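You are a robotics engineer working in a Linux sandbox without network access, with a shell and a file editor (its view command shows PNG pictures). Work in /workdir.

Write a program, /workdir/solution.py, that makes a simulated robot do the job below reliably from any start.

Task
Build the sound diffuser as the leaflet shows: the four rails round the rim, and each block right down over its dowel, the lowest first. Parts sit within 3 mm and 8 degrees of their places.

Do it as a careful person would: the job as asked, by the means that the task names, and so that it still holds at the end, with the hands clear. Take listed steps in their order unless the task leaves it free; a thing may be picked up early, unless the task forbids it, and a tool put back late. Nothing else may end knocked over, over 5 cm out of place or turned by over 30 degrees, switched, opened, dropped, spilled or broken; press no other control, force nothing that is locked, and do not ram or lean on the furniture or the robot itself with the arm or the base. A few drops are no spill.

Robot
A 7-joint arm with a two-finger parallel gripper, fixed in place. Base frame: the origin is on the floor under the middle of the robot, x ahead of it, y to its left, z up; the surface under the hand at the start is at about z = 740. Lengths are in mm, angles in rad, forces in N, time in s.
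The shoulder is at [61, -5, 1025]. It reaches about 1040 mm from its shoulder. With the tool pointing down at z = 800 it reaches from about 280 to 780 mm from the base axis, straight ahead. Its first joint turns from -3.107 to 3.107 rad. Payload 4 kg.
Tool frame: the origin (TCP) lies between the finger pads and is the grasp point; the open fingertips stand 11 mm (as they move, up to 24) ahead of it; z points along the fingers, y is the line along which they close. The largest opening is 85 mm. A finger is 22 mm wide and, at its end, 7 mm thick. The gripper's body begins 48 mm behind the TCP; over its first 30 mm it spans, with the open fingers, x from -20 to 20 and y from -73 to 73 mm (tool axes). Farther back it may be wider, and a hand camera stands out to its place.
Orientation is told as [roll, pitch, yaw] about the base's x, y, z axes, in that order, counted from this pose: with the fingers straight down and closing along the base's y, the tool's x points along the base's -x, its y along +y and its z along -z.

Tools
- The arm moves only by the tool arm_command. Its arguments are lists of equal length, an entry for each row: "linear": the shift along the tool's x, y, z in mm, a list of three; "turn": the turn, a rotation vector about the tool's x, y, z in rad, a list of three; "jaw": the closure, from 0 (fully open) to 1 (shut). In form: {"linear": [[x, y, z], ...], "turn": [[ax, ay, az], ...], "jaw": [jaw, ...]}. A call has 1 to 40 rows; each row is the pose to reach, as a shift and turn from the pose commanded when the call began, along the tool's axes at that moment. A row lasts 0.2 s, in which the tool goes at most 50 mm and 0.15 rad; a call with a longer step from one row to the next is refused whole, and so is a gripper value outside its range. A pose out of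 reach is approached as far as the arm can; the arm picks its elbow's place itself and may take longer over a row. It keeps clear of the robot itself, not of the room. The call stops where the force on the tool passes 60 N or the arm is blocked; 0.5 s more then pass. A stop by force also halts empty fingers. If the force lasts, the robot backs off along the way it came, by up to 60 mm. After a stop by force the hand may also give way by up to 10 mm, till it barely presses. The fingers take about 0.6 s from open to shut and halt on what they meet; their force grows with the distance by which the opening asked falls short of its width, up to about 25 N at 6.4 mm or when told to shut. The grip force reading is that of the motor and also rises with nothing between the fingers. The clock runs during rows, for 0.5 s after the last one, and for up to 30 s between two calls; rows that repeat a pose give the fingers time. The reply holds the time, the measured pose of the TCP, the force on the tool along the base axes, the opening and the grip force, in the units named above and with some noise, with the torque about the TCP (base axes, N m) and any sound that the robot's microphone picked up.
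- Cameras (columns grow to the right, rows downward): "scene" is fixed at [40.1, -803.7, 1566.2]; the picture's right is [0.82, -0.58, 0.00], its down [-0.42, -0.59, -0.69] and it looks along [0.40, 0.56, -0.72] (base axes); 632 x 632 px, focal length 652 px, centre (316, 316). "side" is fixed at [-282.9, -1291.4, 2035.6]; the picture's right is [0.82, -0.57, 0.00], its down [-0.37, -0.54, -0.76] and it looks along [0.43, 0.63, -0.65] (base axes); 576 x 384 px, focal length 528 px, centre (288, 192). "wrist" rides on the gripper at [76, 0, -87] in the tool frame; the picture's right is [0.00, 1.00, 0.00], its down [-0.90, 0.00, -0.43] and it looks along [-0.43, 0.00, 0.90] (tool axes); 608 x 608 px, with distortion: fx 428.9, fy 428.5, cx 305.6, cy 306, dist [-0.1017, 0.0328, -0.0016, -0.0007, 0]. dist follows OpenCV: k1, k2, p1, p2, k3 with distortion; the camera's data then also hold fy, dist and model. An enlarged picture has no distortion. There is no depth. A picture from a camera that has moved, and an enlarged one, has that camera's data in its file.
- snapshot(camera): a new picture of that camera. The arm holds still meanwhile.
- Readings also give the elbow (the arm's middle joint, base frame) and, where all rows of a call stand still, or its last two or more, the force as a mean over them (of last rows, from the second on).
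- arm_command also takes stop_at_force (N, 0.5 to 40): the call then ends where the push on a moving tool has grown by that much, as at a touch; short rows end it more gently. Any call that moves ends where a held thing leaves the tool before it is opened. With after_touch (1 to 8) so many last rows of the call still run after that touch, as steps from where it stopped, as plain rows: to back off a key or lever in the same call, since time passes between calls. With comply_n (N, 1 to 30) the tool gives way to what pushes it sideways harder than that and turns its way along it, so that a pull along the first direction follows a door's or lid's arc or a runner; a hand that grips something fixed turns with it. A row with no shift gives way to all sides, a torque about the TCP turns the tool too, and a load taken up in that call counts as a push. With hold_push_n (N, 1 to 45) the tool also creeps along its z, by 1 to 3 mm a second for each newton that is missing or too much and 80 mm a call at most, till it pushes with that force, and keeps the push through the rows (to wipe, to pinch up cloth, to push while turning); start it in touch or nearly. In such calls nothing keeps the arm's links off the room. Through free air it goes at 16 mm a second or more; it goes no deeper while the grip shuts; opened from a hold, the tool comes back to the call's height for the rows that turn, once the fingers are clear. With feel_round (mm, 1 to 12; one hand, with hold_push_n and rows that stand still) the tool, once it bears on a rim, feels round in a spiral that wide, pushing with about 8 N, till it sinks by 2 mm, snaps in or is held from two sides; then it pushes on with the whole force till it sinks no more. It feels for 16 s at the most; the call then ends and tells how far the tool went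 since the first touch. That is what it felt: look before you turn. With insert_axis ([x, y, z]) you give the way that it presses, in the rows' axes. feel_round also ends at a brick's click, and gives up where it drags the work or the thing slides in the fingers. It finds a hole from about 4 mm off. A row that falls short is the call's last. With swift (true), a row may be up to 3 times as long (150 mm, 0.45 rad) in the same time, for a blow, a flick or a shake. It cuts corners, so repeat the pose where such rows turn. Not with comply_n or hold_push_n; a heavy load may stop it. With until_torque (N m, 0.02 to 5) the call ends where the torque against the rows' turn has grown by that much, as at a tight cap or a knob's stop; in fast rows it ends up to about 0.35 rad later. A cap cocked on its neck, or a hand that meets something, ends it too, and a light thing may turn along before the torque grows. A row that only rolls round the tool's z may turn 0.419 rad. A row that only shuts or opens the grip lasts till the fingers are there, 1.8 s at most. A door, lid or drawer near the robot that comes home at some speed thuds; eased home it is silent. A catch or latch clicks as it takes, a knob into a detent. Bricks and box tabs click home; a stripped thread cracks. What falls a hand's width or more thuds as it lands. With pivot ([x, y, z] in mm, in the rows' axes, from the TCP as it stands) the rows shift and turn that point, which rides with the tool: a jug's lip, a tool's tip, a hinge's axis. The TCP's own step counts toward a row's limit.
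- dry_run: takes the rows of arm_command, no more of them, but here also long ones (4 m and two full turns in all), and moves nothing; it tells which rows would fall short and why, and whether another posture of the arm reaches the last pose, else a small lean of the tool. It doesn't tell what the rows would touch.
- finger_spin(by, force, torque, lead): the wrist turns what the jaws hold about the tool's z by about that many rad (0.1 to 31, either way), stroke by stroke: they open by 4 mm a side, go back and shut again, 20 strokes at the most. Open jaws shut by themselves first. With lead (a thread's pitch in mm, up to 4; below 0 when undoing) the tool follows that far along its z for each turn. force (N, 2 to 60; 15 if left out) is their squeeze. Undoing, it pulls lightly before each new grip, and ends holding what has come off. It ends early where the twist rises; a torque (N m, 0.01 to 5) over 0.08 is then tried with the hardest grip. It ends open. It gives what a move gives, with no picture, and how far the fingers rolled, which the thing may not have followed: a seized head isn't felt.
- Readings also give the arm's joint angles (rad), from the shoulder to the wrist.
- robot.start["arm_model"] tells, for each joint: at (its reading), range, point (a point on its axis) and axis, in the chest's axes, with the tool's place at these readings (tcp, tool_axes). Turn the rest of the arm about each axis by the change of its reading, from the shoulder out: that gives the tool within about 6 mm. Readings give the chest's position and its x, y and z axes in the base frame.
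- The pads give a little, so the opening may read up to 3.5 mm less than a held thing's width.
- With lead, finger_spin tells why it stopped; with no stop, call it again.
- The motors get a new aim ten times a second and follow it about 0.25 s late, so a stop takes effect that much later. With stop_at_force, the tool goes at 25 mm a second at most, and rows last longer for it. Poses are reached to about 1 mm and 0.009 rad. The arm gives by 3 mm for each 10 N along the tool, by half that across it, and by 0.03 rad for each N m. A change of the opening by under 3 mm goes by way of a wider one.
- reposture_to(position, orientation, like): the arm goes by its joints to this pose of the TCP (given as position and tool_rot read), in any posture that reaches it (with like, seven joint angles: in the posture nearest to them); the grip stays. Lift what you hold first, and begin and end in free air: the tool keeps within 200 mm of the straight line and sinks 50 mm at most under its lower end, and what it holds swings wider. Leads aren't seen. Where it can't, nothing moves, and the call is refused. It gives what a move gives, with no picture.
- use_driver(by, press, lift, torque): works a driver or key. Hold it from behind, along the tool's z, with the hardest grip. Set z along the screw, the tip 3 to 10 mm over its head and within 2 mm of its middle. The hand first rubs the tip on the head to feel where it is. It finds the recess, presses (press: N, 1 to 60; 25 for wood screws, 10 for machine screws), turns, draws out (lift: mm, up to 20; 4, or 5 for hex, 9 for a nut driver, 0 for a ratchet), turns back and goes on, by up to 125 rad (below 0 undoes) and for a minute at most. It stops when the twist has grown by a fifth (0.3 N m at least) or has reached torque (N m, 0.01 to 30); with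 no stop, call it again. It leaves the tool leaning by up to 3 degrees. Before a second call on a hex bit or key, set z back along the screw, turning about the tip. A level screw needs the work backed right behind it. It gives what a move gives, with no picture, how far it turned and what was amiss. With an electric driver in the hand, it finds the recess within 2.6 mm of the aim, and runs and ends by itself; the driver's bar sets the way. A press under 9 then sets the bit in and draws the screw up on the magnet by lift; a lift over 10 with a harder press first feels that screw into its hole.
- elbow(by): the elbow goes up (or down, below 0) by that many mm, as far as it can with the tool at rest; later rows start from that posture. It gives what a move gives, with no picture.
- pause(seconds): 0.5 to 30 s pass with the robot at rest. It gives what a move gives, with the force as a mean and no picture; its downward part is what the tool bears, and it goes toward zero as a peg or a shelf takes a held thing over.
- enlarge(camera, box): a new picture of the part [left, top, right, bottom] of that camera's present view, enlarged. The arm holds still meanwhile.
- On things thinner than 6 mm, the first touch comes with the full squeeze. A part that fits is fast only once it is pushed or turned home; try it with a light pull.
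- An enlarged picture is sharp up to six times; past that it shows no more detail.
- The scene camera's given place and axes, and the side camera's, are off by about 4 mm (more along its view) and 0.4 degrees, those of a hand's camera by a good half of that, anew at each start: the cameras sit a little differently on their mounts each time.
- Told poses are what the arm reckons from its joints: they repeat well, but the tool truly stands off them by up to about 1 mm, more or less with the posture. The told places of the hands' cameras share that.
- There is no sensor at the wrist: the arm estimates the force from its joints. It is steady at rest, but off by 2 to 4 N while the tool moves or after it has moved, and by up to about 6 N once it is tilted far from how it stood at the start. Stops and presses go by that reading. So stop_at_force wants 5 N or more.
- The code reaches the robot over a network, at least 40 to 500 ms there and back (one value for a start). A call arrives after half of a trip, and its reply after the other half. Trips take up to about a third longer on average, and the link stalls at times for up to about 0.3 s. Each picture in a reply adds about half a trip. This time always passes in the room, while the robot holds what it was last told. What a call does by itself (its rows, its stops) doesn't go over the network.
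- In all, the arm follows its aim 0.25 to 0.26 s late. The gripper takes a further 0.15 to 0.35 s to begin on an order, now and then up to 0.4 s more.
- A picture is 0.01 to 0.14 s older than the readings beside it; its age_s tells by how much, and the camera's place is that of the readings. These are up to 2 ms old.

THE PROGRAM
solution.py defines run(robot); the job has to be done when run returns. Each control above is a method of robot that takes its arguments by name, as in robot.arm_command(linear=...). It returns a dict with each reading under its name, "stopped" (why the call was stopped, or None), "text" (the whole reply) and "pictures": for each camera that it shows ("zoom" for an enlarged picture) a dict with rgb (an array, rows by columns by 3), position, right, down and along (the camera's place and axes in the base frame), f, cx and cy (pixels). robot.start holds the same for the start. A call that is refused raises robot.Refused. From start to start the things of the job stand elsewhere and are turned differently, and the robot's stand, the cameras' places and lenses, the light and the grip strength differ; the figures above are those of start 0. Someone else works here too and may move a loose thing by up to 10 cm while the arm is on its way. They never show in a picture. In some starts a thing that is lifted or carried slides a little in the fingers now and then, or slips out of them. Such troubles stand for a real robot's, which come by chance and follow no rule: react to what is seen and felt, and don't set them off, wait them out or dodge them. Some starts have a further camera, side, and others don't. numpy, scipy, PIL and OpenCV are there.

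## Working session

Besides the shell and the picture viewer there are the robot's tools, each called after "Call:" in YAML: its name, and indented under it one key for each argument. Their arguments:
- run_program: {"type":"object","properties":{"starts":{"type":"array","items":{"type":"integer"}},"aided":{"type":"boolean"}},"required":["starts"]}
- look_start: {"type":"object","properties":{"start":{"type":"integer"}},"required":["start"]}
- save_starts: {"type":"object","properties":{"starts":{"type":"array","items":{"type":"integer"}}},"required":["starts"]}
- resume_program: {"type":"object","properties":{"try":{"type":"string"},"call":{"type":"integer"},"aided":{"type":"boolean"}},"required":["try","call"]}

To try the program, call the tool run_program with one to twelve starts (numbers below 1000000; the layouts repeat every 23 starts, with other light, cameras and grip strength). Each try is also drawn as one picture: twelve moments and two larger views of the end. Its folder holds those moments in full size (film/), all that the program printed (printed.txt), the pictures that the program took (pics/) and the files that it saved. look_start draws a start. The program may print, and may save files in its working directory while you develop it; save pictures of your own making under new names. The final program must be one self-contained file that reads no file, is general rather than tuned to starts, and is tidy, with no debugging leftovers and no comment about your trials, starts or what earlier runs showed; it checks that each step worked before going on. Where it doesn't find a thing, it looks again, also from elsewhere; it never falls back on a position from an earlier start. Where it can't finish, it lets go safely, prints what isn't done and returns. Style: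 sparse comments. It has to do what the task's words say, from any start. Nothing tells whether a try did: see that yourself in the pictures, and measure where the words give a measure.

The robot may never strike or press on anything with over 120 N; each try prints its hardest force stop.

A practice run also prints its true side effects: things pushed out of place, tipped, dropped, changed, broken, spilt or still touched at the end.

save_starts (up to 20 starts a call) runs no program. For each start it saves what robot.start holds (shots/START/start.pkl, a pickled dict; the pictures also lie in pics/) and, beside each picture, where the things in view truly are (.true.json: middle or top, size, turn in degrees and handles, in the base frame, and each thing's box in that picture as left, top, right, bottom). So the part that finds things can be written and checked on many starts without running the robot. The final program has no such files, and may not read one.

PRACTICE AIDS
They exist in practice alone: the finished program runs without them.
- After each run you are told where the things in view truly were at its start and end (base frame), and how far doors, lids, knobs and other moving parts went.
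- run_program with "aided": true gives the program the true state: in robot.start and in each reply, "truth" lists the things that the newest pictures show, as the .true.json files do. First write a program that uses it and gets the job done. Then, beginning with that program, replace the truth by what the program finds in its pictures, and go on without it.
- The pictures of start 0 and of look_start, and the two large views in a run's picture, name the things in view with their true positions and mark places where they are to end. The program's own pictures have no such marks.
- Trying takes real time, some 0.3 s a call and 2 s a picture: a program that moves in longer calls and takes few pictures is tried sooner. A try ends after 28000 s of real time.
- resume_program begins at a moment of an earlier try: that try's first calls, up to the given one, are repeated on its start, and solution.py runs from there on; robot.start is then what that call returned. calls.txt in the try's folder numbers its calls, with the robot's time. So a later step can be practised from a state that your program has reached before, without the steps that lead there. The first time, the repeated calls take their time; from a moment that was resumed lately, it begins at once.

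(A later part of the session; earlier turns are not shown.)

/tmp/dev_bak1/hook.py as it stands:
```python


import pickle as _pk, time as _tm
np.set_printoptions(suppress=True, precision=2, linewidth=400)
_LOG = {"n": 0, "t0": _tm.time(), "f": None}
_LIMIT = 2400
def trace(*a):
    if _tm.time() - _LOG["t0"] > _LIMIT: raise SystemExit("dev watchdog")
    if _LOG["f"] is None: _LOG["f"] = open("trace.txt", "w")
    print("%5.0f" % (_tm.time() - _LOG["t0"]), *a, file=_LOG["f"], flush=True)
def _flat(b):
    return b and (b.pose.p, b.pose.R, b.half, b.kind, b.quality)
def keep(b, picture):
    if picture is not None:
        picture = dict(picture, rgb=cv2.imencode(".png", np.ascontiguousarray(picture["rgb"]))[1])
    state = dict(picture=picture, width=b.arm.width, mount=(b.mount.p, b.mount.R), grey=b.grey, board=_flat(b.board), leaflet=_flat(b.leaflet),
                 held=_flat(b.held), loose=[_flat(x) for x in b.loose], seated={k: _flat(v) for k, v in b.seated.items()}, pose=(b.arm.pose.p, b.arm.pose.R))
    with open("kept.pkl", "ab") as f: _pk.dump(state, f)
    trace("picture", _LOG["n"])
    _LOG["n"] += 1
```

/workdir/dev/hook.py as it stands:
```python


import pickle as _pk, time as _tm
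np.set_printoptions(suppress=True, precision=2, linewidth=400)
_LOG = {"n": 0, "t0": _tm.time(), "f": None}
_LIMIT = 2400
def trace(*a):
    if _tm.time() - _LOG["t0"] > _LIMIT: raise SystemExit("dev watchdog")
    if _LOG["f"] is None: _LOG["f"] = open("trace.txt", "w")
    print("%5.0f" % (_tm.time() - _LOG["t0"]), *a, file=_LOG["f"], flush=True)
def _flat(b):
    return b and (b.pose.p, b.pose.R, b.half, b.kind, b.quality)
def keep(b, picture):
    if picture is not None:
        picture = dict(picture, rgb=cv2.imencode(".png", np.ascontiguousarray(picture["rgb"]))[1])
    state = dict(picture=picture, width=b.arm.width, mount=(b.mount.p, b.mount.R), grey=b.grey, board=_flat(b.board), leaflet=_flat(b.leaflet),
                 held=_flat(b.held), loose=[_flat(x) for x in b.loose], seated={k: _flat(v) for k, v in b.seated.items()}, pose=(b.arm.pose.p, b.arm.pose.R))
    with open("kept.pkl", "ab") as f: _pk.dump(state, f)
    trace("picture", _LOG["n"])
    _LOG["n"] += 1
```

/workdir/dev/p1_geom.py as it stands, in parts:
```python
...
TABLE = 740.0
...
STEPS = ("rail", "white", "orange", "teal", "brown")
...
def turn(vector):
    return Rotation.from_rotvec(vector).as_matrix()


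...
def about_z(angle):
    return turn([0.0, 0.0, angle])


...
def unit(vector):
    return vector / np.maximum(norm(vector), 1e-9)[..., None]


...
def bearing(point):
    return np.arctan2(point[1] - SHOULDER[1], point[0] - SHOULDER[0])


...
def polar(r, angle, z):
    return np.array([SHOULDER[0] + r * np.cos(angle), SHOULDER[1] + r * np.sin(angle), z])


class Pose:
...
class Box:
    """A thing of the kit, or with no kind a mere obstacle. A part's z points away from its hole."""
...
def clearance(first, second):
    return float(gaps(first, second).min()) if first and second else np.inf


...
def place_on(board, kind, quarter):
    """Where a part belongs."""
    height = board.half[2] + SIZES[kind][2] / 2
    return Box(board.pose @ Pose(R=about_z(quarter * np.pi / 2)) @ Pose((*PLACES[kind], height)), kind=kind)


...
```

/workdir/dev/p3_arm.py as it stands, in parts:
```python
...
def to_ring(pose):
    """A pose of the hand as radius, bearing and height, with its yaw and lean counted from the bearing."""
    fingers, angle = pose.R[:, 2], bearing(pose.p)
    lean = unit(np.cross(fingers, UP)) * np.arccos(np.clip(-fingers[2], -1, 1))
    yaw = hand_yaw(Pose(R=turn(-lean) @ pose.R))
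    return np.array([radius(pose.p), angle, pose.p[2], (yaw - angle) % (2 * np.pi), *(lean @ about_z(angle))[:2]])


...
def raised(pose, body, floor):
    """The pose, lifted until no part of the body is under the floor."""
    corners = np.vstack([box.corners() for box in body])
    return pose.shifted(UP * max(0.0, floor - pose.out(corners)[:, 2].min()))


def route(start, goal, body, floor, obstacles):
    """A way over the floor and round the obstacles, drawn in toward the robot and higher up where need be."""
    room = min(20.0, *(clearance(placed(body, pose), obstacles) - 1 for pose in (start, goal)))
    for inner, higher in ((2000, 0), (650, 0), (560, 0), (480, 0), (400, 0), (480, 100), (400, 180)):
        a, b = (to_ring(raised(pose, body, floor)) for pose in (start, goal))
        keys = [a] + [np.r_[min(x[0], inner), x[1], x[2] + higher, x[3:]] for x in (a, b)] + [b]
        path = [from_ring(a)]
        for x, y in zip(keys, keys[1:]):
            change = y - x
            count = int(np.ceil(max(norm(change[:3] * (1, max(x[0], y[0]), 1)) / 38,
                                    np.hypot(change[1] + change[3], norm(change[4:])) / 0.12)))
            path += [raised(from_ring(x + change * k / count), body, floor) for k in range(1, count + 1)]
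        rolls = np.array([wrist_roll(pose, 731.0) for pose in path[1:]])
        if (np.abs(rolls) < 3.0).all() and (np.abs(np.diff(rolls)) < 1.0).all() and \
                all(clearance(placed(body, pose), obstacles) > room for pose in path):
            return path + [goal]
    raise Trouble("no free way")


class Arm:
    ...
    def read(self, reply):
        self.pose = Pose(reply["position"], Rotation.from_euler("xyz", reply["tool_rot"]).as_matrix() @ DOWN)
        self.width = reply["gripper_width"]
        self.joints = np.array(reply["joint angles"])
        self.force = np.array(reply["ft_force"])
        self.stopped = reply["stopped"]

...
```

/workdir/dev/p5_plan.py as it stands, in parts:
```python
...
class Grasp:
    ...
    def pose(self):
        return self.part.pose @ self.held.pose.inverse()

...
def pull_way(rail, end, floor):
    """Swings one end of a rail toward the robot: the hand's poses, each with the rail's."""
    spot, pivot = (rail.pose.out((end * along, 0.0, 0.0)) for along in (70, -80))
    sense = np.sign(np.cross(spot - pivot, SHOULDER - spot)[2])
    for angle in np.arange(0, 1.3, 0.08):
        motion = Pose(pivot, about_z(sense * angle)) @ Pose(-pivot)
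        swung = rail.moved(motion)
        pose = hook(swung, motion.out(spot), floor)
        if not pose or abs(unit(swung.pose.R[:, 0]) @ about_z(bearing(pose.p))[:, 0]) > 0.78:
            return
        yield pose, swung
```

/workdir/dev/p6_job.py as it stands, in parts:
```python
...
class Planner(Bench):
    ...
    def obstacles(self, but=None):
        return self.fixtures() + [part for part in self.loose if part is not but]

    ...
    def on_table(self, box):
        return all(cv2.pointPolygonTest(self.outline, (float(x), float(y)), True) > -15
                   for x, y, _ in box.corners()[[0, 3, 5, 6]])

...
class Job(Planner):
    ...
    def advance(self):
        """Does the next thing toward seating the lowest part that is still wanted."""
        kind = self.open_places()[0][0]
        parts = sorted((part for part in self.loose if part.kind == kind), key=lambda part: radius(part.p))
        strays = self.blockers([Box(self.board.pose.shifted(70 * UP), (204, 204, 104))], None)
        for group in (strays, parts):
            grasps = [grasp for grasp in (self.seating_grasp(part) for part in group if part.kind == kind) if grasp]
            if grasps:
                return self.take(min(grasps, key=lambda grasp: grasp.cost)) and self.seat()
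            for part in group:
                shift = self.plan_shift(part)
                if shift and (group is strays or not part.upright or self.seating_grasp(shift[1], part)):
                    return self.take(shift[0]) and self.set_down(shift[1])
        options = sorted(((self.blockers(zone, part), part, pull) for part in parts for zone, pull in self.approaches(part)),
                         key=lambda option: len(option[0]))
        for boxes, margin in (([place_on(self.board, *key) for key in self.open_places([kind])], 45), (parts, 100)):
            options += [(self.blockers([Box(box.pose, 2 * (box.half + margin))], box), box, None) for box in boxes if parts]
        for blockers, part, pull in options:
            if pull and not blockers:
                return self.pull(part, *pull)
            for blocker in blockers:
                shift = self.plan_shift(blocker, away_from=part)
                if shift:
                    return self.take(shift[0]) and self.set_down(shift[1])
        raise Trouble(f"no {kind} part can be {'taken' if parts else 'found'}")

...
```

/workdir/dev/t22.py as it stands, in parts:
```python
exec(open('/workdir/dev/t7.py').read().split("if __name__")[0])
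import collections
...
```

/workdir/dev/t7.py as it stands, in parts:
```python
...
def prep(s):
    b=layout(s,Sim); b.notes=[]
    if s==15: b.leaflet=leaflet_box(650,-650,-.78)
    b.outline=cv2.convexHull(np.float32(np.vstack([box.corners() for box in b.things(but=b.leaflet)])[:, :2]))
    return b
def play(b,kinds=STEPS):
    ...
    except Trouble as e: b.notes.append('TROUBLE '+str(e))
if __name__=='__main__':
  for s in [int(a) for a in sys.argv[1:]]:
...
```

```bash
cd /workdir; python3 - <<'E'
p='dev/p5_plan.py'; s=open(p).read()
s=s.replace('''        if not pose or abs(unit(swung.pose.R[:, 0]) @ about_z(bearing(pose.p))[:, 0]) > 0.78:''','''        if not pose or abs(np.cos(swung.pose.yaw - bearing(pose.p))) > 0.96:''')
open(p,'w').write(s)
p='dev/p6_job.py'; s=open(p).read()
s=s.replace("key=lambda option: len(option[0]))","key=lambda option: len(option[0]) + (len(option[2][0]) / 6 if option[2] else 0))")
open(p,'w').write(s)
p='dev/p3_arm.py'; s=open(p).read()
s=s.replace('''    for inner, higher in ((2000, 0), (650, 0), (560, 0), (480, 0), (400, 0), (480, 100), (400, 180)):
        a, b = (to_ring(raised(pose, body, floor)) for pose in (start, goal))
        keys = [a] + [np.r_[min(x[0], inner), x[1], x[2] + higher, x[3:]] for x in (a, b)] + [b]
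''','''    detours = ((2000, 0), (650, 0), (560, 0), (480, 0), (400, 0), (480, 100), (400, 180))
    for lean, (inner, higher) in itertools.product((1.0, 0.3), detours):
        a, b = (to_ring(raised(pose, body, floor)) for pose in (start, goal))
        keys = [a] + [np.r_[min(x[0], inner), x[1], x[2] + higher, x[3], lean * x[4:]] for x in (a, b)] + [b]
''')
open(p,'w').write(s)
E
cat > dev/t23.py <<'E'
exec(open('/workdir/dev/t7.py').read().split("if __name__")[0])
# fallen parts: put one part of a kind in another attitude, at the stage of its kind
ATT={'lying':turn([0,np.pi/2,0]),'over':turn([np.pi,0,0]),'side':turn([np.pi/2,0,0])}
rng=np.random.default_rng(int(sys.argv[1]))
for s in map(int,sys.argv[2:]):
  for kind in STEPS:
    for att in (('side','over') if kind=='rail' else ('lying','over')):
        b=prep(s)
        for k in STEPS[:STEPS.index(kind)]:
            for q in range(4): b.seated[k,q]=place_on(b.board,k,q)
            b.loose=[p for p in b.loose if p.kind!=k]
        mine=[p for p in b.loose if p.kind==kind]; b.loose=[p for p in b.loose if p.kind!=kind]
        for q in range(3): b.seated[kind,q]=place_on(b.board,kind,q)
        for _ in range(200):
            R=about_z(rng.uniform(0,6.3))@ATT[att]; part=Box(Pose(polar(rng.uniform(380,720),bearing(b.board.p)+rng.uniform(-.7,.7),0),R),kind=kind); part.pose.p[2]=TABLE-part.bottom
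            if clearance([part],b.obstacles())>3 and b.on_table(part): break
        room=clearance([part],b.obstacles()); b.loose.append(part); t=time.time(); play(b,[kind])
        print(s,kind,att,'room %.0f'%room,round(time.time()-t),*b.notes,flush=True)
E
(OMP_NUM_THREADS=1 python3 dev/t7.py 12 19 13 > /tmp/a.txt 2>&1; OMP_NUM_THREADS=1 python3 dev/t23.py 1 0 >> /tmp/a.txt 2>&1) &  OMP_NUM_THREADS=1 python3 dev/t23.py 0 9 2 > /tmp/b.txt 2>&1; wait; cat /tmp/a.txt /tmp/b.txt
```

```text
Still running in the background as job /tmp/bash_jobs.1000/041eeb28d624 (pid 4250).
```

```bash
cat /tmp/a.txt /tmp/b.txt
```

```text
12 34 t22/-9/c2.3 [move teal 760>520 room 70 s0 t22] [PULL 850>832 d46 a18 tilt24] r29/-4/c4.4 [PULL 899>843 d112 a-46 tilt42] r36/-5/c5.0 [move rail 843>660 room 48 s0 t36] o43/-7/c5.7 [move orange 677>590 room 100 s0 t43] b29/-17/c2.5 [move brown 802>520 room 138 s0 t29]
19 25 r36/60/c7.9 t22/-9/c1.9 [move teal 773>520 room 228 s0 t22] [PULL 877>860 d47 a18 tilt29] r36/-5/c5.0 [move rail 860>520 room 67 s0 t36]
13 18 [PULL 864>846 d45 a18 tilt27] r36/-5/c8.2 [move rail 846>660 room 78 s0 t36] b29/-17/c2.5 [move brown 780>520 room 104 s0 t29]
0 rail side room 32 4 [move rail 703>520 room 80 s2 t0] [move rail 520>660 room 68 s2 t0] [move rail 660>520 room 80 s2 t0] [move rail 520>660 room 68 s2 t0] [move rail 660>520 room 80 s2 t0] [move rail 520>660 room 68 s2 t0] [move rail 660>520 room 80 s2 t0] [move rail 520>660 room 68 s2 t0] [move rail 660>520 room 80 s2 t0] [move rail 520>660 room 68 s2 t0] [move rail 660>520 room 80 s2 t0] [move rail 520>660 room 68 s2 t0] [move rail 660>520 room 80 s2 t0] [move rail 520>660 room 68 s2 t0] [move rail 660>520 room 80 s2 t0] [move rail 520>660 room 68 s2 t0] LOOP
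0 rail over room 10 56 r29/44/c6.4 [move rail 545>520 room 87 s1 t61] [move rail 520>520 room 123 s1 t0] [move rail 520>520 room 87 s1 t0] [move rail 520>520 room 123 s1 t0] [move rail 520>520 room 87 s1 t0] [move rail 520>520 room 123 s1 t0] [move rail 520>520 room 87 s1 t0] [move rail 520>520 room 123 s1 t0] [move rail 520>520 room 87 s1 t0] [move rail 520>520 room 123 s1 t0] [move rail 520>520 room 87 s1 t0] [move rail 520>520 room 123 s1 t0] [move rail 520>520 room 87 s1 t0] [move rail 520>520 room 123 s1 t0] [move rail 520>520 room 87 s1 t0] [move rail 520>520 room 123 s1 t0] LOOP
0 white lying room 15 58 [move white 588>520 room 103 s1 t0] [move white 520>520 room 119 s1 t0] [move white 520>520 room 73 s1 t0] [move white 520>520 room 120 s1 t0] [move white 520>520 room 82 s1 t0] [move white 520>520 room 73 s1 t0] [move white 520>520 room 120 s1 t0] [move white 520>520 room 82 s1 t0] [move white 520>520 room 73 s1 t0] [move white 520>520 room 120 s1 t0] [move white 520>520 room 82 s1 t0] [move white 520>520 room 73 s1 t0] [move white 520>520 room 120 s1 t0] [move white 520>520 room 82 s1 t0] [move white 520>520 room 73 s1 t0] [move white 520>520 room 120 s1 t0] LOOP
0 white over room 11 145 [move orange 422>520 room 73 s0 t0] [move white 408>520 room 78 s2 t0] [move white 520>555 room 85 s2 t0] [move white 555>520 room 78 s2 t0] [move white 520>555 room 130 s2 t0] [move white 555>520 room 78 s2 t0] [move white 520>555 room 130 s2 t0] [move white 555>520 room 78 s2 t0] [move white 520>555 room 130 s2 t0] [move white 555>520 room 78 s2 t0] [move white 520>555 room 130 s2 t0] [move white 555>520 room 78 s2 t0] [move white 520>555 room 130 s2 t0] [move white 555>520 room 78 s2 t0] [move white 520>555 room 130 s2 t0] [move white 555>520 room 78 s2 t0] LOOP
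0 orange lying room 14 4 [move brown 627>520 room 123 s0 t0] [move orange 678>520 room 97 s1 t0] o29/1/c4.0 [move orange 520>520 room 93 s0 t61]
0 orange over room 21 199 [move orange 664>520 room 118 s2 t0] [move orange 520>520 room 97 s2 t0] [move orange 520>520 room 73 s2 t0] [move orange 520>520 room 123 s2 t0] [move orange 520>520 room 73 s2 t0] [move orange 520>520 room 123 s2 t0] [move orange 520>520 room 73 s2 t0] [move orange 520>520 room 123 s2 t0] [move orange 520>520 room 73 s2 t0] [move orange 520>520 room 123 s2 t0] [move orange 520>520 room 73 s2 t0] [move orange 520>520 room 123 s2 t0] [move orange 520>520 room 73 s2 t0] [move orange 520>520 room 123 s2 t0] [move orange 520>520 room 73 s2 t0] [move orange 520>520 room 123 s2 t0] LOOP
0 teal lying room 16 2 [move brown 599>520 room 123 s0 t0] [move teal 609>520 room 196 s1 t0] t37/-2/c3.3 [move teal 520>520 room 217 s0 t53]
9 rail side room 29 5 [move rail 472>695 room 102 s2 t0] [move rail 695>485 room 73 s2 t0] [move rail 485>695 room 102 s2 t0] [move rail 695>485 room 73 s2 t0] [move rail 485>695 room 102 s2 t0] [move rail 695>485 room 73 s2 t0] [move rail 485>695 room 102 s2 t0] [move rail 695>485 room 73 s2 t0] [move rail 485>695 room 102 s2 t0] [move rail 695>485 room 73 s2 t0] [move rail 485>695 room 102 s2 t0] [move rail 695>485 room 73 s2 t0] [move rail 485>695 room 102 s2 t0] [move rail 695>485 room 73 s2 t0] [move rail 485>695 room 102 s2 t0] [move rail 695>485 room 73 s2 t0] LOOP
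9 rail over room 46 45 r29/18/c5.3 [move rail 657>520 room 86 s1 t61] [move rail 520>520 room 120 s1 t0] [move rail 520>520 room 87 s1 t0] [move rail 520>520 room 120 s1 t0] [move rail 520>520 room 87 s1 t0] [move rail 520>520 room 120 s1 t0] [move rail 520>520 room 87 s1 t0] [move rail 520>520 room 120 s1 t0] [move rail 520>520 room 87 s1 t0] [move rail 520>520 room 120 s1 t0] [move rail 520>520 room 87 s1 t0] [move rail 520>520 room 120 s1 t0] [move rail 520>520 room 87 s1 t0] [move rail 520>520 room 120 s1 t0] [move rail 520>520 room 87 s1 t0] [move rail 520>520 room 120 s1 t0] LOOP
9 white lying room 47 43 [move white 628>520 room 98 s1 t0] [move white 520>520 room 147 s1 t0] [move white 520>520 room 95 s1 t0] [move white 520>520 room 164 s1 t0] [move white 520>520 room 95 s1 t0] [move white 520>520 room 164 s1 t0] [move white 520>520 room 95 s1 t0] [move white 520>520 room 164 s1 t0] [move white 520>520 room 95 s1 t0] [move white 520>520 room 164 s1 t0] [move white 520>520 room 95 s1 t0] [move white 520>520 room 164 s1 t0] [move white 520>520 room 95 s1 t0] [move white 520>520 room 164 s1 t0] [move white 520>520 room 95 s1 t0] [move white 520>520 room 164 s1 t0] LOOP
9 white over room 104 150 [move white 657>520 room 94 s2 t0] [move white 520>520 room 147 s2 t0] [move white 520>520 room 94 s2 t0] [move white 520>520 room 147 s2 t0] [move white 520>520 room 94 s2 t0] [move white 520>520 room 147 s2 t0] [move white 520>520 room 94 s2 t0] [move white 520>520 room 147 s2 t0] [move white 520>520 room 94 s2 t0] [move white 520>520 room 147 s2 t0] [move white 520>520 room 94 s2 t0] [move white 520>520 room 147 s2 t0] [move white 520>520 room 94 s2 t0] [move white 520>520 room 147 s2 t0] [move white 520>520 room 94 s2 t0] [move white 520>520 room 147 s2 t0] LOOP
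9 orange lying room 12 1 [move orange 673>520 room 90 s1 t0] o29/1/c4.0 [move orange 520>520 room 162 s0 t61]
9 orange over room 43 226 [move orange 524>520 room 77 s2 t0] [move orange 520>520 room 90 s2 t0] [move orange 520>520 room 77 s2 t0] [move orange 520>520 room 90 s2 t0] [move orange 520>520 room 77 s2 t0] [move orange 520>520 room 90 s2 t0] [move orange 520>520 room 77 s2 t0] [move orange 520>520 room 90 s2 t0] [move orange 520>520 room 77 s2 t0] [move orange 520>520 room 90 s2 t0] [move orange 520>520 room 77 s2 t0] [move orange 520>520 room 90 s2 t0] [move orange 520>520 room 77 s2 t0] [move orange 520>520 room 90 s2 t0] [move orange 520>520 room 77 s2 t0] [move orange 520>520 room 90 s2 t0] LOOP
9 teal lying room 93 1 t37/-2/c3.3 [move teal 512>520 room 177 s0 t53]
```

```bash
kill -- -$(cat /tmp/bash_jobs.1000/041eeb28d624/pid) 2>/dev/null; pkill -f t23.py; cd /workdir; ls; ls dev; wc -l dev/p*.py dev/hook.py; nproc
```

```text
dev
pics
runs
shots
solution.py
start0
view
ba0.py
base.py
build.py
col.npy
hook.py
layouts.pkl
lib.py
mklay.py
montage.py
p1_geom.py
p2_vision.py
p3_arm.py
p4_bench.py
p5_plan.py
p6_job.py
sheet.py
show.py
t1.py
t10.py
t11.py
t12.py
t13.py
t14.py
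t15.py
t16.py
t17.py
t18.py
t19.py
t2.py
t20.py
t21.py
t22.py
t23.py
t3.py
t4.py
t5.py
t6.py
t7.py
t8.py
t9.py
x_exp1.py
x_ins.py
x_survey.py
x_z.py
  263 dev/p1_geom.py
  672 dev/p2_vision.py
  151 dev/p3_arm.py
  298 dev/p4_bench.py
  158 dev/p5_plan.py
  415 dev/p6_job.py
   20 dev/hook.py
 1977 total
2
```

```bash
cd /workdir/dev; cat p1_geom.py p3_arm.py
```

```text
"""Builds the sound diffuser: four rails, then the white, orange, teal and brown blocks.

Things are boxes whose edges are fitted to the wrist camera's pictures. Lengths are in mm.
"""
import itertools

import cv2
import numpy as np
from scipy import ndimage
from scipy.spatial.transform import Rotation

# ---------------------------------------------------------------- the kit and its leaflet

TABLE = 740.0
SIZES = {
    "rail": (194.0, 20.0, 22.0),
    "white": (34.0, 34.0, 25.0),
    "orange": (34.0, 34.0, 50.0),
    "teal": (34.0, 34.0, 75.0),
    "brown": (34.0, 34.0, 100.0),
    "board": (216.0, 216.0, 20.0),
}
ROUNDING = 0.8  # of all edges
STEPS = ("rail", "white", "orange", "teal", "brown")
PITCH = 35.0
# One place of each kind on the board; quarter turns of the board give the other three.
PLACES = {
    "rail": (-10.0, 98.0),
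    "white": (PITCH, 0.0),
    "orange": (PITCH, PITCH),
    "teal": (2 * PITCH, 2 * PITCH),
    "brown": (2 * PITCH, 0.0),
}
RAIL_HOLES = (-60.0, 60.0)
DOWEL_RINGS = ((4.0, 0.0), (4.0, 9.5), (2.7, 11.0))  # radius and height
DOWEL_HEIGHT = DOWEL_RINGS[-1][1]
LEAFLET_SIZE = (420.0, 297.0)
LEAFLET_LEAN = np.radians(30)

# ---------------------------------------------------------------- the robot

SHOULDER = np.array([60.0, 0.0, 1025.0])
UPPER_ARM, FOREARM, WRIST_BACK = 421.0, 314.5, 309.5
OPENING = 85.0
CAMERA_PLACE, CAMERA_PITCH = (75.8, 0.0, -86.8), 0.4456
DOWN = np.diag([-1.0, 1.0, -1.0])
UP = np.array([0.0, 0.0, 1.0])

# ---------------------------------------------------------------- geometry


def turn(vector):
    return Rotation.from_rotvec(vector).as_matrix()


def turn_of(matrix):
    return Rotation.from_matrix(matrix).as_rotvec()


def about_z(angle):
    return turn([0.0, 0.0, angle])


def wrap(angle, period=2 * np.pi):
    return (angle + period / 2) % period - period / 2


def norm(vector):
    return np.linalg.norm(vector, axis=-1)


def unit(vector):
    return vector / np.maximum(norm(vector), 1e-9)[..., None]


def ramp(x, low, high):
    return np.clip((x - low) / (high - low), 0, 1)


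def bearing(point):
    return np.arctan2(point[1] - SHOULDER[1], point[0] - SHOULDER[0])


def radius(point):
    return norm(np.asarray(point)[..., :2] - SHOULDER[:2])


def polar(r, angle, z):
    return np.array([SHOULDER[0] + r * np.cos(angle), SHOULDER[1] + r * np.sin(angle), z])


class Pose:
    def __init__(self, p=(0.0, 0.0, 0.0), R=np.eye(3)):
        self.p = np.array(p, float)
        self.R = np.array(R, float)

    def __matmul__(self, other):
        return Pose(self.out(other.p), self.R @ other.R)

    def out(self, points):
        return np.asarray(points) @ self.R.T + self.p

    def into(self, points):
        return (np.asarray(points) - self.p) @ self.R

    def inverse(self):
        return Pose(-self.p @ self.R, self.R.T)

    def shifted(self, by):
        return Pose(self.p + by, self.R)

    def toward(self, other, share):
        return Pose(self.p + share * (other.p - self.p), turn(share * turn_of(other.R @ self.R.T)) @ self.R)

    @property
    def yaw(self):
        return np.arctan2(self.R[1, 0], self.R[0, 0])


CAMERA = Pose(CAMERA_PLACE, turn([0.0, -CAMERA_PITCH, 0.0]) @ about_z(np.pi / 2))


class Box:
    """A thing of the kit, or with no kind a mere obstacle. A part's z points away from its hole."""

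    SIGNS = np.array(list(itertools.product((-1.0, 1.0), repeat=3)))

    def __init__(self, pose, size=None, kind=None):
        self.pose = pose
        self.kind = kind
        self.half = np.array(SIZES[kind] if size is None else size, float) / 2
        self.quality = 0.0

    def at(self, pose):
        return Box(pose, 2 * self.half, self.kind)

    def moved(self, motion):
        return self.at(motion @ self.pose)

    def corners(self):
        return self.pose.out(self.SIGNS * self.half)

    @property
    def p(self):
        return self.pose.p

    @property
    def top(self):
        return self.p[2] + np.abs(self.pose.R[2]) @ self.half

    @property
    def bottom(self):
        return self.p[2] - np.abs(self.pose.R[2]) @ self.half

    @property
    def upright(self):
        return self.pose.R[2, 2] > 0.98


def spanning(x, y, z):
    limits = np.sort([x, y, z], axis=1)
    return Box(Pose(limits.mean(1)), limits[:, 1] - limits[:, 0])


def stack(boxes):
    return (np.array([b.pose.p for b in boxes]), np.array([b.pose.R for b in boxes]),
            np.array([b.half for b in boxes]))


def gaps(first, second):
    """The gap between each box of one list and each of the other, by separating axes."""
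    (pa, Ra, ha), (pb, Rb, hb) = stack(first), stack(second)
    shape = (len(first), len(second), 3, 3)
    A = np.broadcast_to(Ra.transpose(0, 2, 1)[:, None], shape)
    B = np.broadcast_to(Rb.transpose(0, 2, 1)[None], shape)
    mixed = np.cross(A[:, :, :, None], B[:, :, None]).reshape(shape[:2] + (9, 3))
    axes = np.concatenate([A, B, np.where(norm(mixed)[..., None] > 1e-3, unit(mixed), UP)], axis=2)
    apart = np.abs(np.einsum("abkx,abx->abk", axes, pb[None] - pa[:, None]))
    reach = (np.abs(axes @ Ra[:, None]) * ha[:, None, None]).sum(-1)
    reach += (np.abs(axes @ Rb[None]) * hb[None, :, None]).sum(-1)
    return (apart - reach).max(-1)


def clearance(first, second):
    return float(gaps(first, second).min()) if first and second else np.inf


def hidden(points, eye, boxes, grow=0.0):
    """Which of the points lie behind one of the boxes, seen from the eye."""
    if not boxes or not len(points):
        return np.zeros(len(points), bool)
    p, R, half = stack(boxes)
    start = np.einsum("bx,bxk->bk", eye - p, R)[:, None]
    rays = (points - eye) @ R
    rays[np.abs(rays) < 1e-9] = 1e-9
    a, b = (-(half + grow)[:, None] - start) / rays, ((half + grow)[:, None] - start) / rays
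    enter, leave = np.minimum(a, b).max(-1), np.maximum(a, b).min(-1)
    return ((enter < leave) & (leave > 0) & (enter < 1 - (2 * grow + 1.5) / norm(points - eye))).any(0)


def fingertip(width):
    """How far the fingertips stand ahead of the TCP at this opening."""
    return np.sqrt(57.5 ** 2 - (width / 2 - 5.5) ** 2) - 33.0


def finger_boxes(width):
    tip, pad = fingertip(width), width / 2
    boxes = []
    for s in (-1, 1):
        boxes.append(spanning((-11, 11), (s * pad, s * (pad + 8)), (tip - 38, tip)))
        boxes.append(spanning((-14, 14), (s * (pad + 6), s * (pad + 15)), (tip - 45, tip - 8)))
        for a, b, thick, wide in (((pad + 7.7, tip - 44.5), (13.2, -77.5), 13, 39),
                                  ((pad + 25.7, tip - 51), (62 - 0.12 * (OPENING - width), -86), 14, 26),
                                  ((pad + 7.7, tip - 44.5), (pad + 25.7, tip - 51), 13, 26)):
            a, b = np.array([0, s * a[0], a[1]]), np.array([0, s * b[0], b[1]])
            along = unit(b - a)
            axes = np.c_[[1, 0, 0], np.cross(along, [1, 0, 0]), along]
            boxes.append(Box(Pose((a + b) / 2, axes), (wide, thick, norm(b - a) + thick)))
    return boxes + [spanning((-20, 20), (-38, 38), (-100, -48))]


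def hand_boxes(width):
    """The hand with its cameras and the wrist, in the tool frame."""
    return finger_boxes(width) + [
        spanning((-58, 40), (-42, 42), (-160, -76)),
        spanning((38, 104), (-18, 18), (-125, -74)),
        spanning((30, 80), (-48, 48), (-200, -125)),
        spanning((-48, 48), (-48, 48), (-350, -150)),
    ]


def placed(boxes, pose):
    return [box.moved(pose) for box in boxes]


def hand_axes(yaw, tilt=0.0):
    """Fingers down, the camera behind them along yaw; a tilt points the fingers away from the camera."""
    return about_z(yaw) @ turn([0.0, -tilt, 0.0]) @ DOWN


def hand_yaw(pose):
    return np.arctan2(-pose.R[0, 1], pose.R[1, 1])


def place_on(board, kind, quarter):
    """Where a part belongs."""
    height = board.half[2] + SIZES[kind][2] / 2
    return Box(board.pose @ Pose(R=about_z(quarter * np.pi / 2)) @ Pose((*PLACES[kind], height)), kind=kind)


def holes(part):
    return part.pose.out([(x, 0.0, -part.half[2]) for x in (RAIL_HOLES if part.kind == "rail" else (0.0,))])


def dowel_feet(board, kind, quarter):
    return holes(place_on(board, kind, quarter))


def leaflet_box(x, y, yaw):
    """The sheet, standing with the middle of its foot at x, y and leaning back along yaw."""
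    width, height = LEAFLET_SIZE
    foot = Pose((x, y, TABLE + 2), about_z(yaw) @ turn([0.0, LEAFLET_LEAN, 0.0]))
    return Box(foot @ Pose((1.0, 0.0, height / 2)), (2.0, width, height))


# ---------------------------------------------------------------- the arm


class Trouble(Exception):
    """A step did not work."""


def wrist_roll(pose, stretch=724.0):
    """The last joint's angle with the elbow up; nan where the pose is out of reach."""
    fingers = pose.R[:, 2]
    span = pose.p - WRIST_BACK * fingers - SHOULDER
    distance, along = norm(span), unit(span)
    if not 290 < distance < stretch or np.hypot(*span[:2]) < 200:
        return np.nan
    ahead = (distance ** 2 + FOREARM ** 2 - UPPER_ARM ** 2) / (2 * distance * FOREARM)
    forearm = ahead * along - np.sqrt(1 - ahead ** 2) * unit(UP - along[2] * along)
    if not 0.3 < np.arccos(forearm @ fingers) < 1.95:
        return np.nan
    hinge = np.cross(fingers, forearm)
    return np.arctan2(hinge @ pose.R[:, 0], hinge @ pose.R[:, 1]) * -1


def reachable(pose, stretch=724.0):
    return abs(wrist_roll(pose, stretch)) < 2.8


def to_ring(pose):
    """A pose of the hand as radius, bearing and height, with its yaw and lean counted from the bearing."""
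    fingers, angle = pose.R[:, 2], bearing(pose.p)
    lean = unit(np.cross(fingers, UP)) * np.arccos(np.clip(-fingers[2], -1, 1))
    yaw = hand_yaw(Pose(R=turn(-lean) @ pose.R))
    return np.array([radius(pose.p), angle, pose.p[2], (yaw - angle) % (2 * np.pi), *(lean @ about_z(angle))[:2]])


def from_ring(x):
    return Pose(polar(*x[:3]), about_z(x[1]) @ turn([x[4], x[5], 0.0]) @ hand_axes(x[3]))


def over(pose, z):
    return Pose((*pose.p[:2], z), pose.R)


def raised(pose, body, floor):
    """The pose, lifted until no part of the body is under the floor."""
    corners = np.vstack([box.corners() for box in body])
    return pose.shifted(UP * max(0.0, floor - pose.out(corners)[:, 2].min()))


def route(start, goal, body, floor, obstacles):
    """A way over the floor and round the obstacles, drawn in toward the robot and higher up where need be."""
    room = min(20.0, *(clearance(placed(body, pose), obstacles) - 1 for pose in (start, goal)))
    detours = ((2000, 0), (650, 0), (560, 0), (480, 0), (400, 0), (480, 100), (400, 180))
    for lean, (inner, higher) in itertools.product((1.0, 0.3), detours):
        a, b = (to_ring(raised(pose, body, floor)) for pose in (start, goal))
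        keys = [a] + [np.r_[min(x[0], inner), x[1], x[2] + higher, x[3], lean * x[4:]] for x in (a, b)] + [b]
        path = [from_ring(a)]
        for x, y in zip(keys, keys[1:]):
            change = y - x
            count = int(np.ceil(max(norm(change[:3] * (1, max(x[0], y[0]), 1)) / 38,
                                    np.hypot(change[1] + change[3], norm(change[4:])) / 0.12)))
            path += [raised(from_ring(x + change * k / count), body, floor) for k in range(1, count + 1)]
        rolls = np.array([wrist_roll(pose, 731.0) for pose in path[1:]])
        if (np.abs(rolls) < 3.0).all() and (np.abs(np.diff(rolls)) < 1.0).all() and \
                all(clearance(placed(body, pose), obstacles) > room for pose in path):
            return path + [goal]
    raise Trouble("no free way")


class Arm:
    """Rows count from the commanded pose, which is never told; aim is its estimate from the readings."""

    def __init__(self, robot):
        self.robot = robot
        self.jaw = 0.0
        self.read(robot.start)
        self.forget()

    def read(self, reply):
        self.pose = Pose(reply["position"], Rotation.from_euler("xyz", reply["tool_rot"]).as_matrix() @ DOWN)
        self.width = reply["gripper_width"]
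        self.joints = np.array(reply["joint angles"])
        self.force = np.array(reply["ft_force"])
        self.stopped = reply["stopped"]

    def forget(self):
        self.aim = self.pose
        self.doubt = np.ones(2)  # of the aim's place and turn, in variances of a reading

    def send(self, rows, options):
        local = [self.aim.inverse() @ row for row in rows]
        reply = self.robot.arm_command(linear=[row.p.tolist() for row in local],
                                       turn=[turn_of(row.R).tolist() for row in local],
                                       jaw=[self.jaw] * len(rows), **options)
        self.read(reply)
        goal = rows[-1]
        miss, twist = self.pose.p - goal.p, turn_of(self.pose.R @ goal.R.T)
        trace("  move", reply["t"], len(rows), goal.p, "miss", miss, twist * 1000, "F", self.force, self.width, reply["finger_force"], self.joints.round(1), options, (self.stopped or "")[:70])  # dev
        if self.stopped or norm(miss) > 5 or norm(twist) > 0.03:
            self.forget()
            return False
        self.doubt += (0.1 + (norm(local[-1].p) / 200) ** 2, 0.03)
        gain = self.doubt / (self.doubt + 1)
        self.aim = Pose(goal.p + gain[0] * miss, turn(gain[1] * twist) @ goal.R)
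        self.doubt = gain
        return True

    def follow(self, path, step=42.0, guard=None, **options):
        """Goes through the poses, a step to a row; False if it was stopped or fell short."""
        if guard:
            options["stop_at_force"] = guard
        rows, last = [], self.aim
        for pose in path:
            count = int(max(norm(pose.p - last.p) / step, norm(turn_of(pose.R @ last.R.T)) / 0.13)) + 1
            rows += [last.toward(pose, k / count) for k in range(1, count + 1)]
            last = pose
        while rows:
            count = 1
            while count < min(40, len(rows)) and norm(turn_of(rows[count].R @ self.aim.R.T)) < 2.9:
                count += 1
            if not self.send(rows[:count], options):
                return False
            rows = rows[count:]
        return True

    def rise(self, by, step=12.0):
        return self.follow([self.aim.shifted(by * UP)], step)

    def open_to(self, width):
        self.jaw = float(np.clip(1 - width / OPENING, 0, 1))
        self.follow([self.aim] * 3)

    def straighten(self):
        """Brings the elbow back up where it has swung aside."""
        if abs(self.joints[2]) > 0.45:
            self.read(self.robot.elbow(by=150))
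            self.forget()
            trace("  elbow", self.joints)  # dev

    def home(self):
        """The elbow-up posture, above and near the robot."""
        place = polar(400, bearing(self.pose.p), 1100)
        self.follow([over(self.aim, max(self.aim.p[2], 1000)), Pose(place, self.aim.R)])
        roll = float(np.clip(self.joints[6], -2.5, 2.5))
        axes = hand_axes(bearing(place) + np.pi + roll)
        self.read(self.robot.reposture_to(
            position=place.tolist(), orientation=Rotation.from_matrix(axes @ DOWN).as_euler("xyz").tolist(),
            like=[float(bearing(place)), 0.15, 0.0, 1.55, 0.0, 1.45, roll]))
        self.forget()
        trace("  home", self.joints)  # dev
```

```bash
cd /workdir/dev; cat p5_plan.py
```

```text
# ---------------------------------------------------------------- planning

ROOM = 2.5  # the least gap between the hand and anything else
PAD = 9.0  # from a fingertip to where it bears
HOOK = 5.0  # the opening for pulling with the fingertips


class Grasp:
    def __init__(self, part, pose, width, cost):
        self.part = part
        self.held = part.moved(pose.inverse())
        self.width, self.cost = width, cost
        self.opening = width + 14

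    @property
    def pose(self):
        return self.part.pose @ self.held.pose.inverse()

    @property
    def above(self):
        """The pose from which the pads slide down along the part."""
        pose = self.pose
        back = UP - pose.R[2, 1] * pose.R[:, 1]
        rise = raised(pose, finger_boxes(self.opening), self.part.top + 12).p[2] - pose.p[2]
        return pose.shifted(back * rise / back[2])


def grip_width(held):
    return 2 * held.half[np.abs(held.pose.R[1]).argmax()]


def lowest(boxes):
    return min(box.bottom for box in boxes)


def crowding(room):
    return 0.5 * max(0.0, 9 - room)


def in_sight(held, width):
    """Whether the wrist camera sees enough of a part in the hand: a rail's end, or a block's side."""
    if held.kind != "rail":
        return np.abs(held.pose.into(CAMERA.p)[:2]).max() > held.half[0] + 14
    ends = held.pose.out(held.half * [(1, 0, 1), (-1, 0, 1)])
    local = CAMERA.into(ends)
    return ((np.abs(local[:, 1]) < 0.62 * local[:, 2]) & ~hidden(ends, CAMERA.p, finger_boxes(width))).any()


def pinches(part, pitches):
    """Ways to take a part between the pads, the plainest first."""
    R, half = part.pose.R, part.half
    upward = np.abs(R[2]).argmax()
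    level = [k for k in range(3) if k != upward]
    found = []
    for (across, along), side in itertools.product((level, level[::-1]), (-1, 1)):
        width = 2 * half[across]
        if width > 40:
            continue
        forward = unit(np.cross(R[:, across], UP)) * side
        forward = unit(forward - (forward @ R[:, upward]) * R[:, upward])
        top = R[:, upward] * np.sign(R[2, upward])
        shifts = [(0.0, 0.0)]
        if half[along] > 60:
            shifts = [(s, abs(s + 25) / 60 + abs(s) / 50) for s in (-80, -55, -25, 0, 25, 55, 80)]
        sinks = [(s, abs(s - 14) / 8) for s in (14, 10, 7, 4.5, 2)]
        if half[upward] > 60:
            sinks += [(s, 1 + s / 80) for s in (35, 70)]
        for pitch, (shift, off), (sink, shallow) in itertools.product(pitches, shifts, sinks):
            if 2 * half[upward] - sink - PAD * np.cos(pitch) - 11 * abs(np.sin(pitch)) < 6:
                continue
            axes = np.c_[forward, np.cross(top, forward), top] @ hand_axes(0.0, pitch)
            bearing_point = part.p + shift * forward + (half[upward] - sink) * top
            pose = Pose(bearing_point - (fingertip(width) - PAD) * axes[:, 2], axes)
            found.append(Grasp(part, pose, width, off + shallow + (8 if pitch > 0 else 5) * abs(pitch)))
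    return sorted(found, key=lambda grasp: grasp.cost)


def hand_room(pose, width, opening, obstacles):
    return clearance(placed(hand_boxes(opening) + finger_boxes(width), pose), obstacles)


def workable(pose, body, floor):
    """Whether the arm reaches the pose, and the one above it from which it travels."""
    return reachable(pose) and reachable(raised(pose, body, floor), 729.0)


def spins(box):
    """The poses in which a part fills the same place."""
    count = 2 if box.kind == "rail" else 4
    return [box.pose @ Pose(R=about_z(2 * np.pi * k / count)) for k in range(count)]


def way_in(place, seated):
    """Offsets by which a part passes its neighbours' tops and comes down on its dowel: sideways, and height."""
    near = [box for box in seated if clearance([place], [box]) < 4]
    levels = np.array([2 * box.half[2] for box in near])
    steps = np.arange(-2.4, 2.5, 0.3)
    offsets = np.array([(x, y, 0.0) for x in steps for y in steps]) @ place.pose.R.T
    way, height = [], np.inf
    if near:
        gap = gaps([place.at(place.pose.shifted(offset)) for offset in offsets], near)
        for level in np.unique(levels)[::-1]:
            meeting = gap[:, levels == level].min(1)
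            beside = gap[:, levels > level].min(1, initial=1.0)
            score = np.minimum(meeting, 2.4) + 2 * np.minimum(beside - 0.1, 0) - 0.15 * norm(offsets)
            offset = offsets[score.argmax()]
            way += [offset + UP * min(height, level + 3), offset + UP * (level - 1.5)]
            height = level - 1.5
    way += [UP * (DOWEL_HEIGHT + 4), UP * -2.5]
    return [way[0] + 4 * UP] + way


def steps_to_upright(part):
    """How many quarter turns between the pads it takes to bring the hole down."""
    up = part.pose.R[2]
    if abs(up[2]) > 0.7:
        return 0 if up[2] > 0 else 2
    return 2 if part.kind == "rail" and abs(up[1]) > 0.7 else 1


def resting(held):
    """The attitudes in which a part can be set down from the hand, with the pads upright."""
    across = np.abs(held.pose.R[1]).argmax()
    for upward, sign in itertools.product(range(3), (-1, 1)):
        if upward != across:
            up, side = sign * np.eye(3)[upward], np.eye(3)[across] * np.sign(held.pose.R[1, across])
            if (held.pose.R @ up)[2] < -0.3:
                yield np.array([np.cross(side, up), side, up])


def hook(rail, spot, floor):
    """The hand, leaning outward as little as will do, with its fingertips just behind a spot on a rail."""
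    outward = unit(np.cross(rail.pose.R[:, 0], UP))
    outward *= np.sign(outward @ (spot - SHOULDER))
    hand = hand_boxes(HOOK)
    for tilt in np.arange(0.2, 1.0, 0.025):
        axes = hand_axes(bearing(spot) + np.pi, -tilt)
        pose = Pose(np.r_[spot[:2], TABLE + 6] - axes @ (-11, 0, fingertip(HOOK)) + 15 * outward, axes)
        while reachable(pose) and clearance(placed(hand, pose), [rail]) < 4:
            pose = pose.shifted(outward)
        if workable(pose, hand, floor):
            return pose
    return None


def pull_way(rail, end, floor):
    """Swings one end of a rail toward the robot: the hand's poses, each with the rail's."""
    spot, pivot = (rail.pose.out((end * along, 0.0, 0.0)) for along in (70, -80))
    sense = np.sign(np.cross(spot - pivot, SHOULDER - spot)[2])
    for angle in np.arange(0, 1.3, 0.08):
        motion = Pose(pivot, about_z(sense * angle)) @ Pose(-pivot)
        swung = rail.moved(motion)
        pose = hook(swung, motion.out(spot), floor)
        if not pose or abs(np.cos(swung.pose.yaw - bearing(pose.p))) > 0.96:
            return
        yield pose, swung
```

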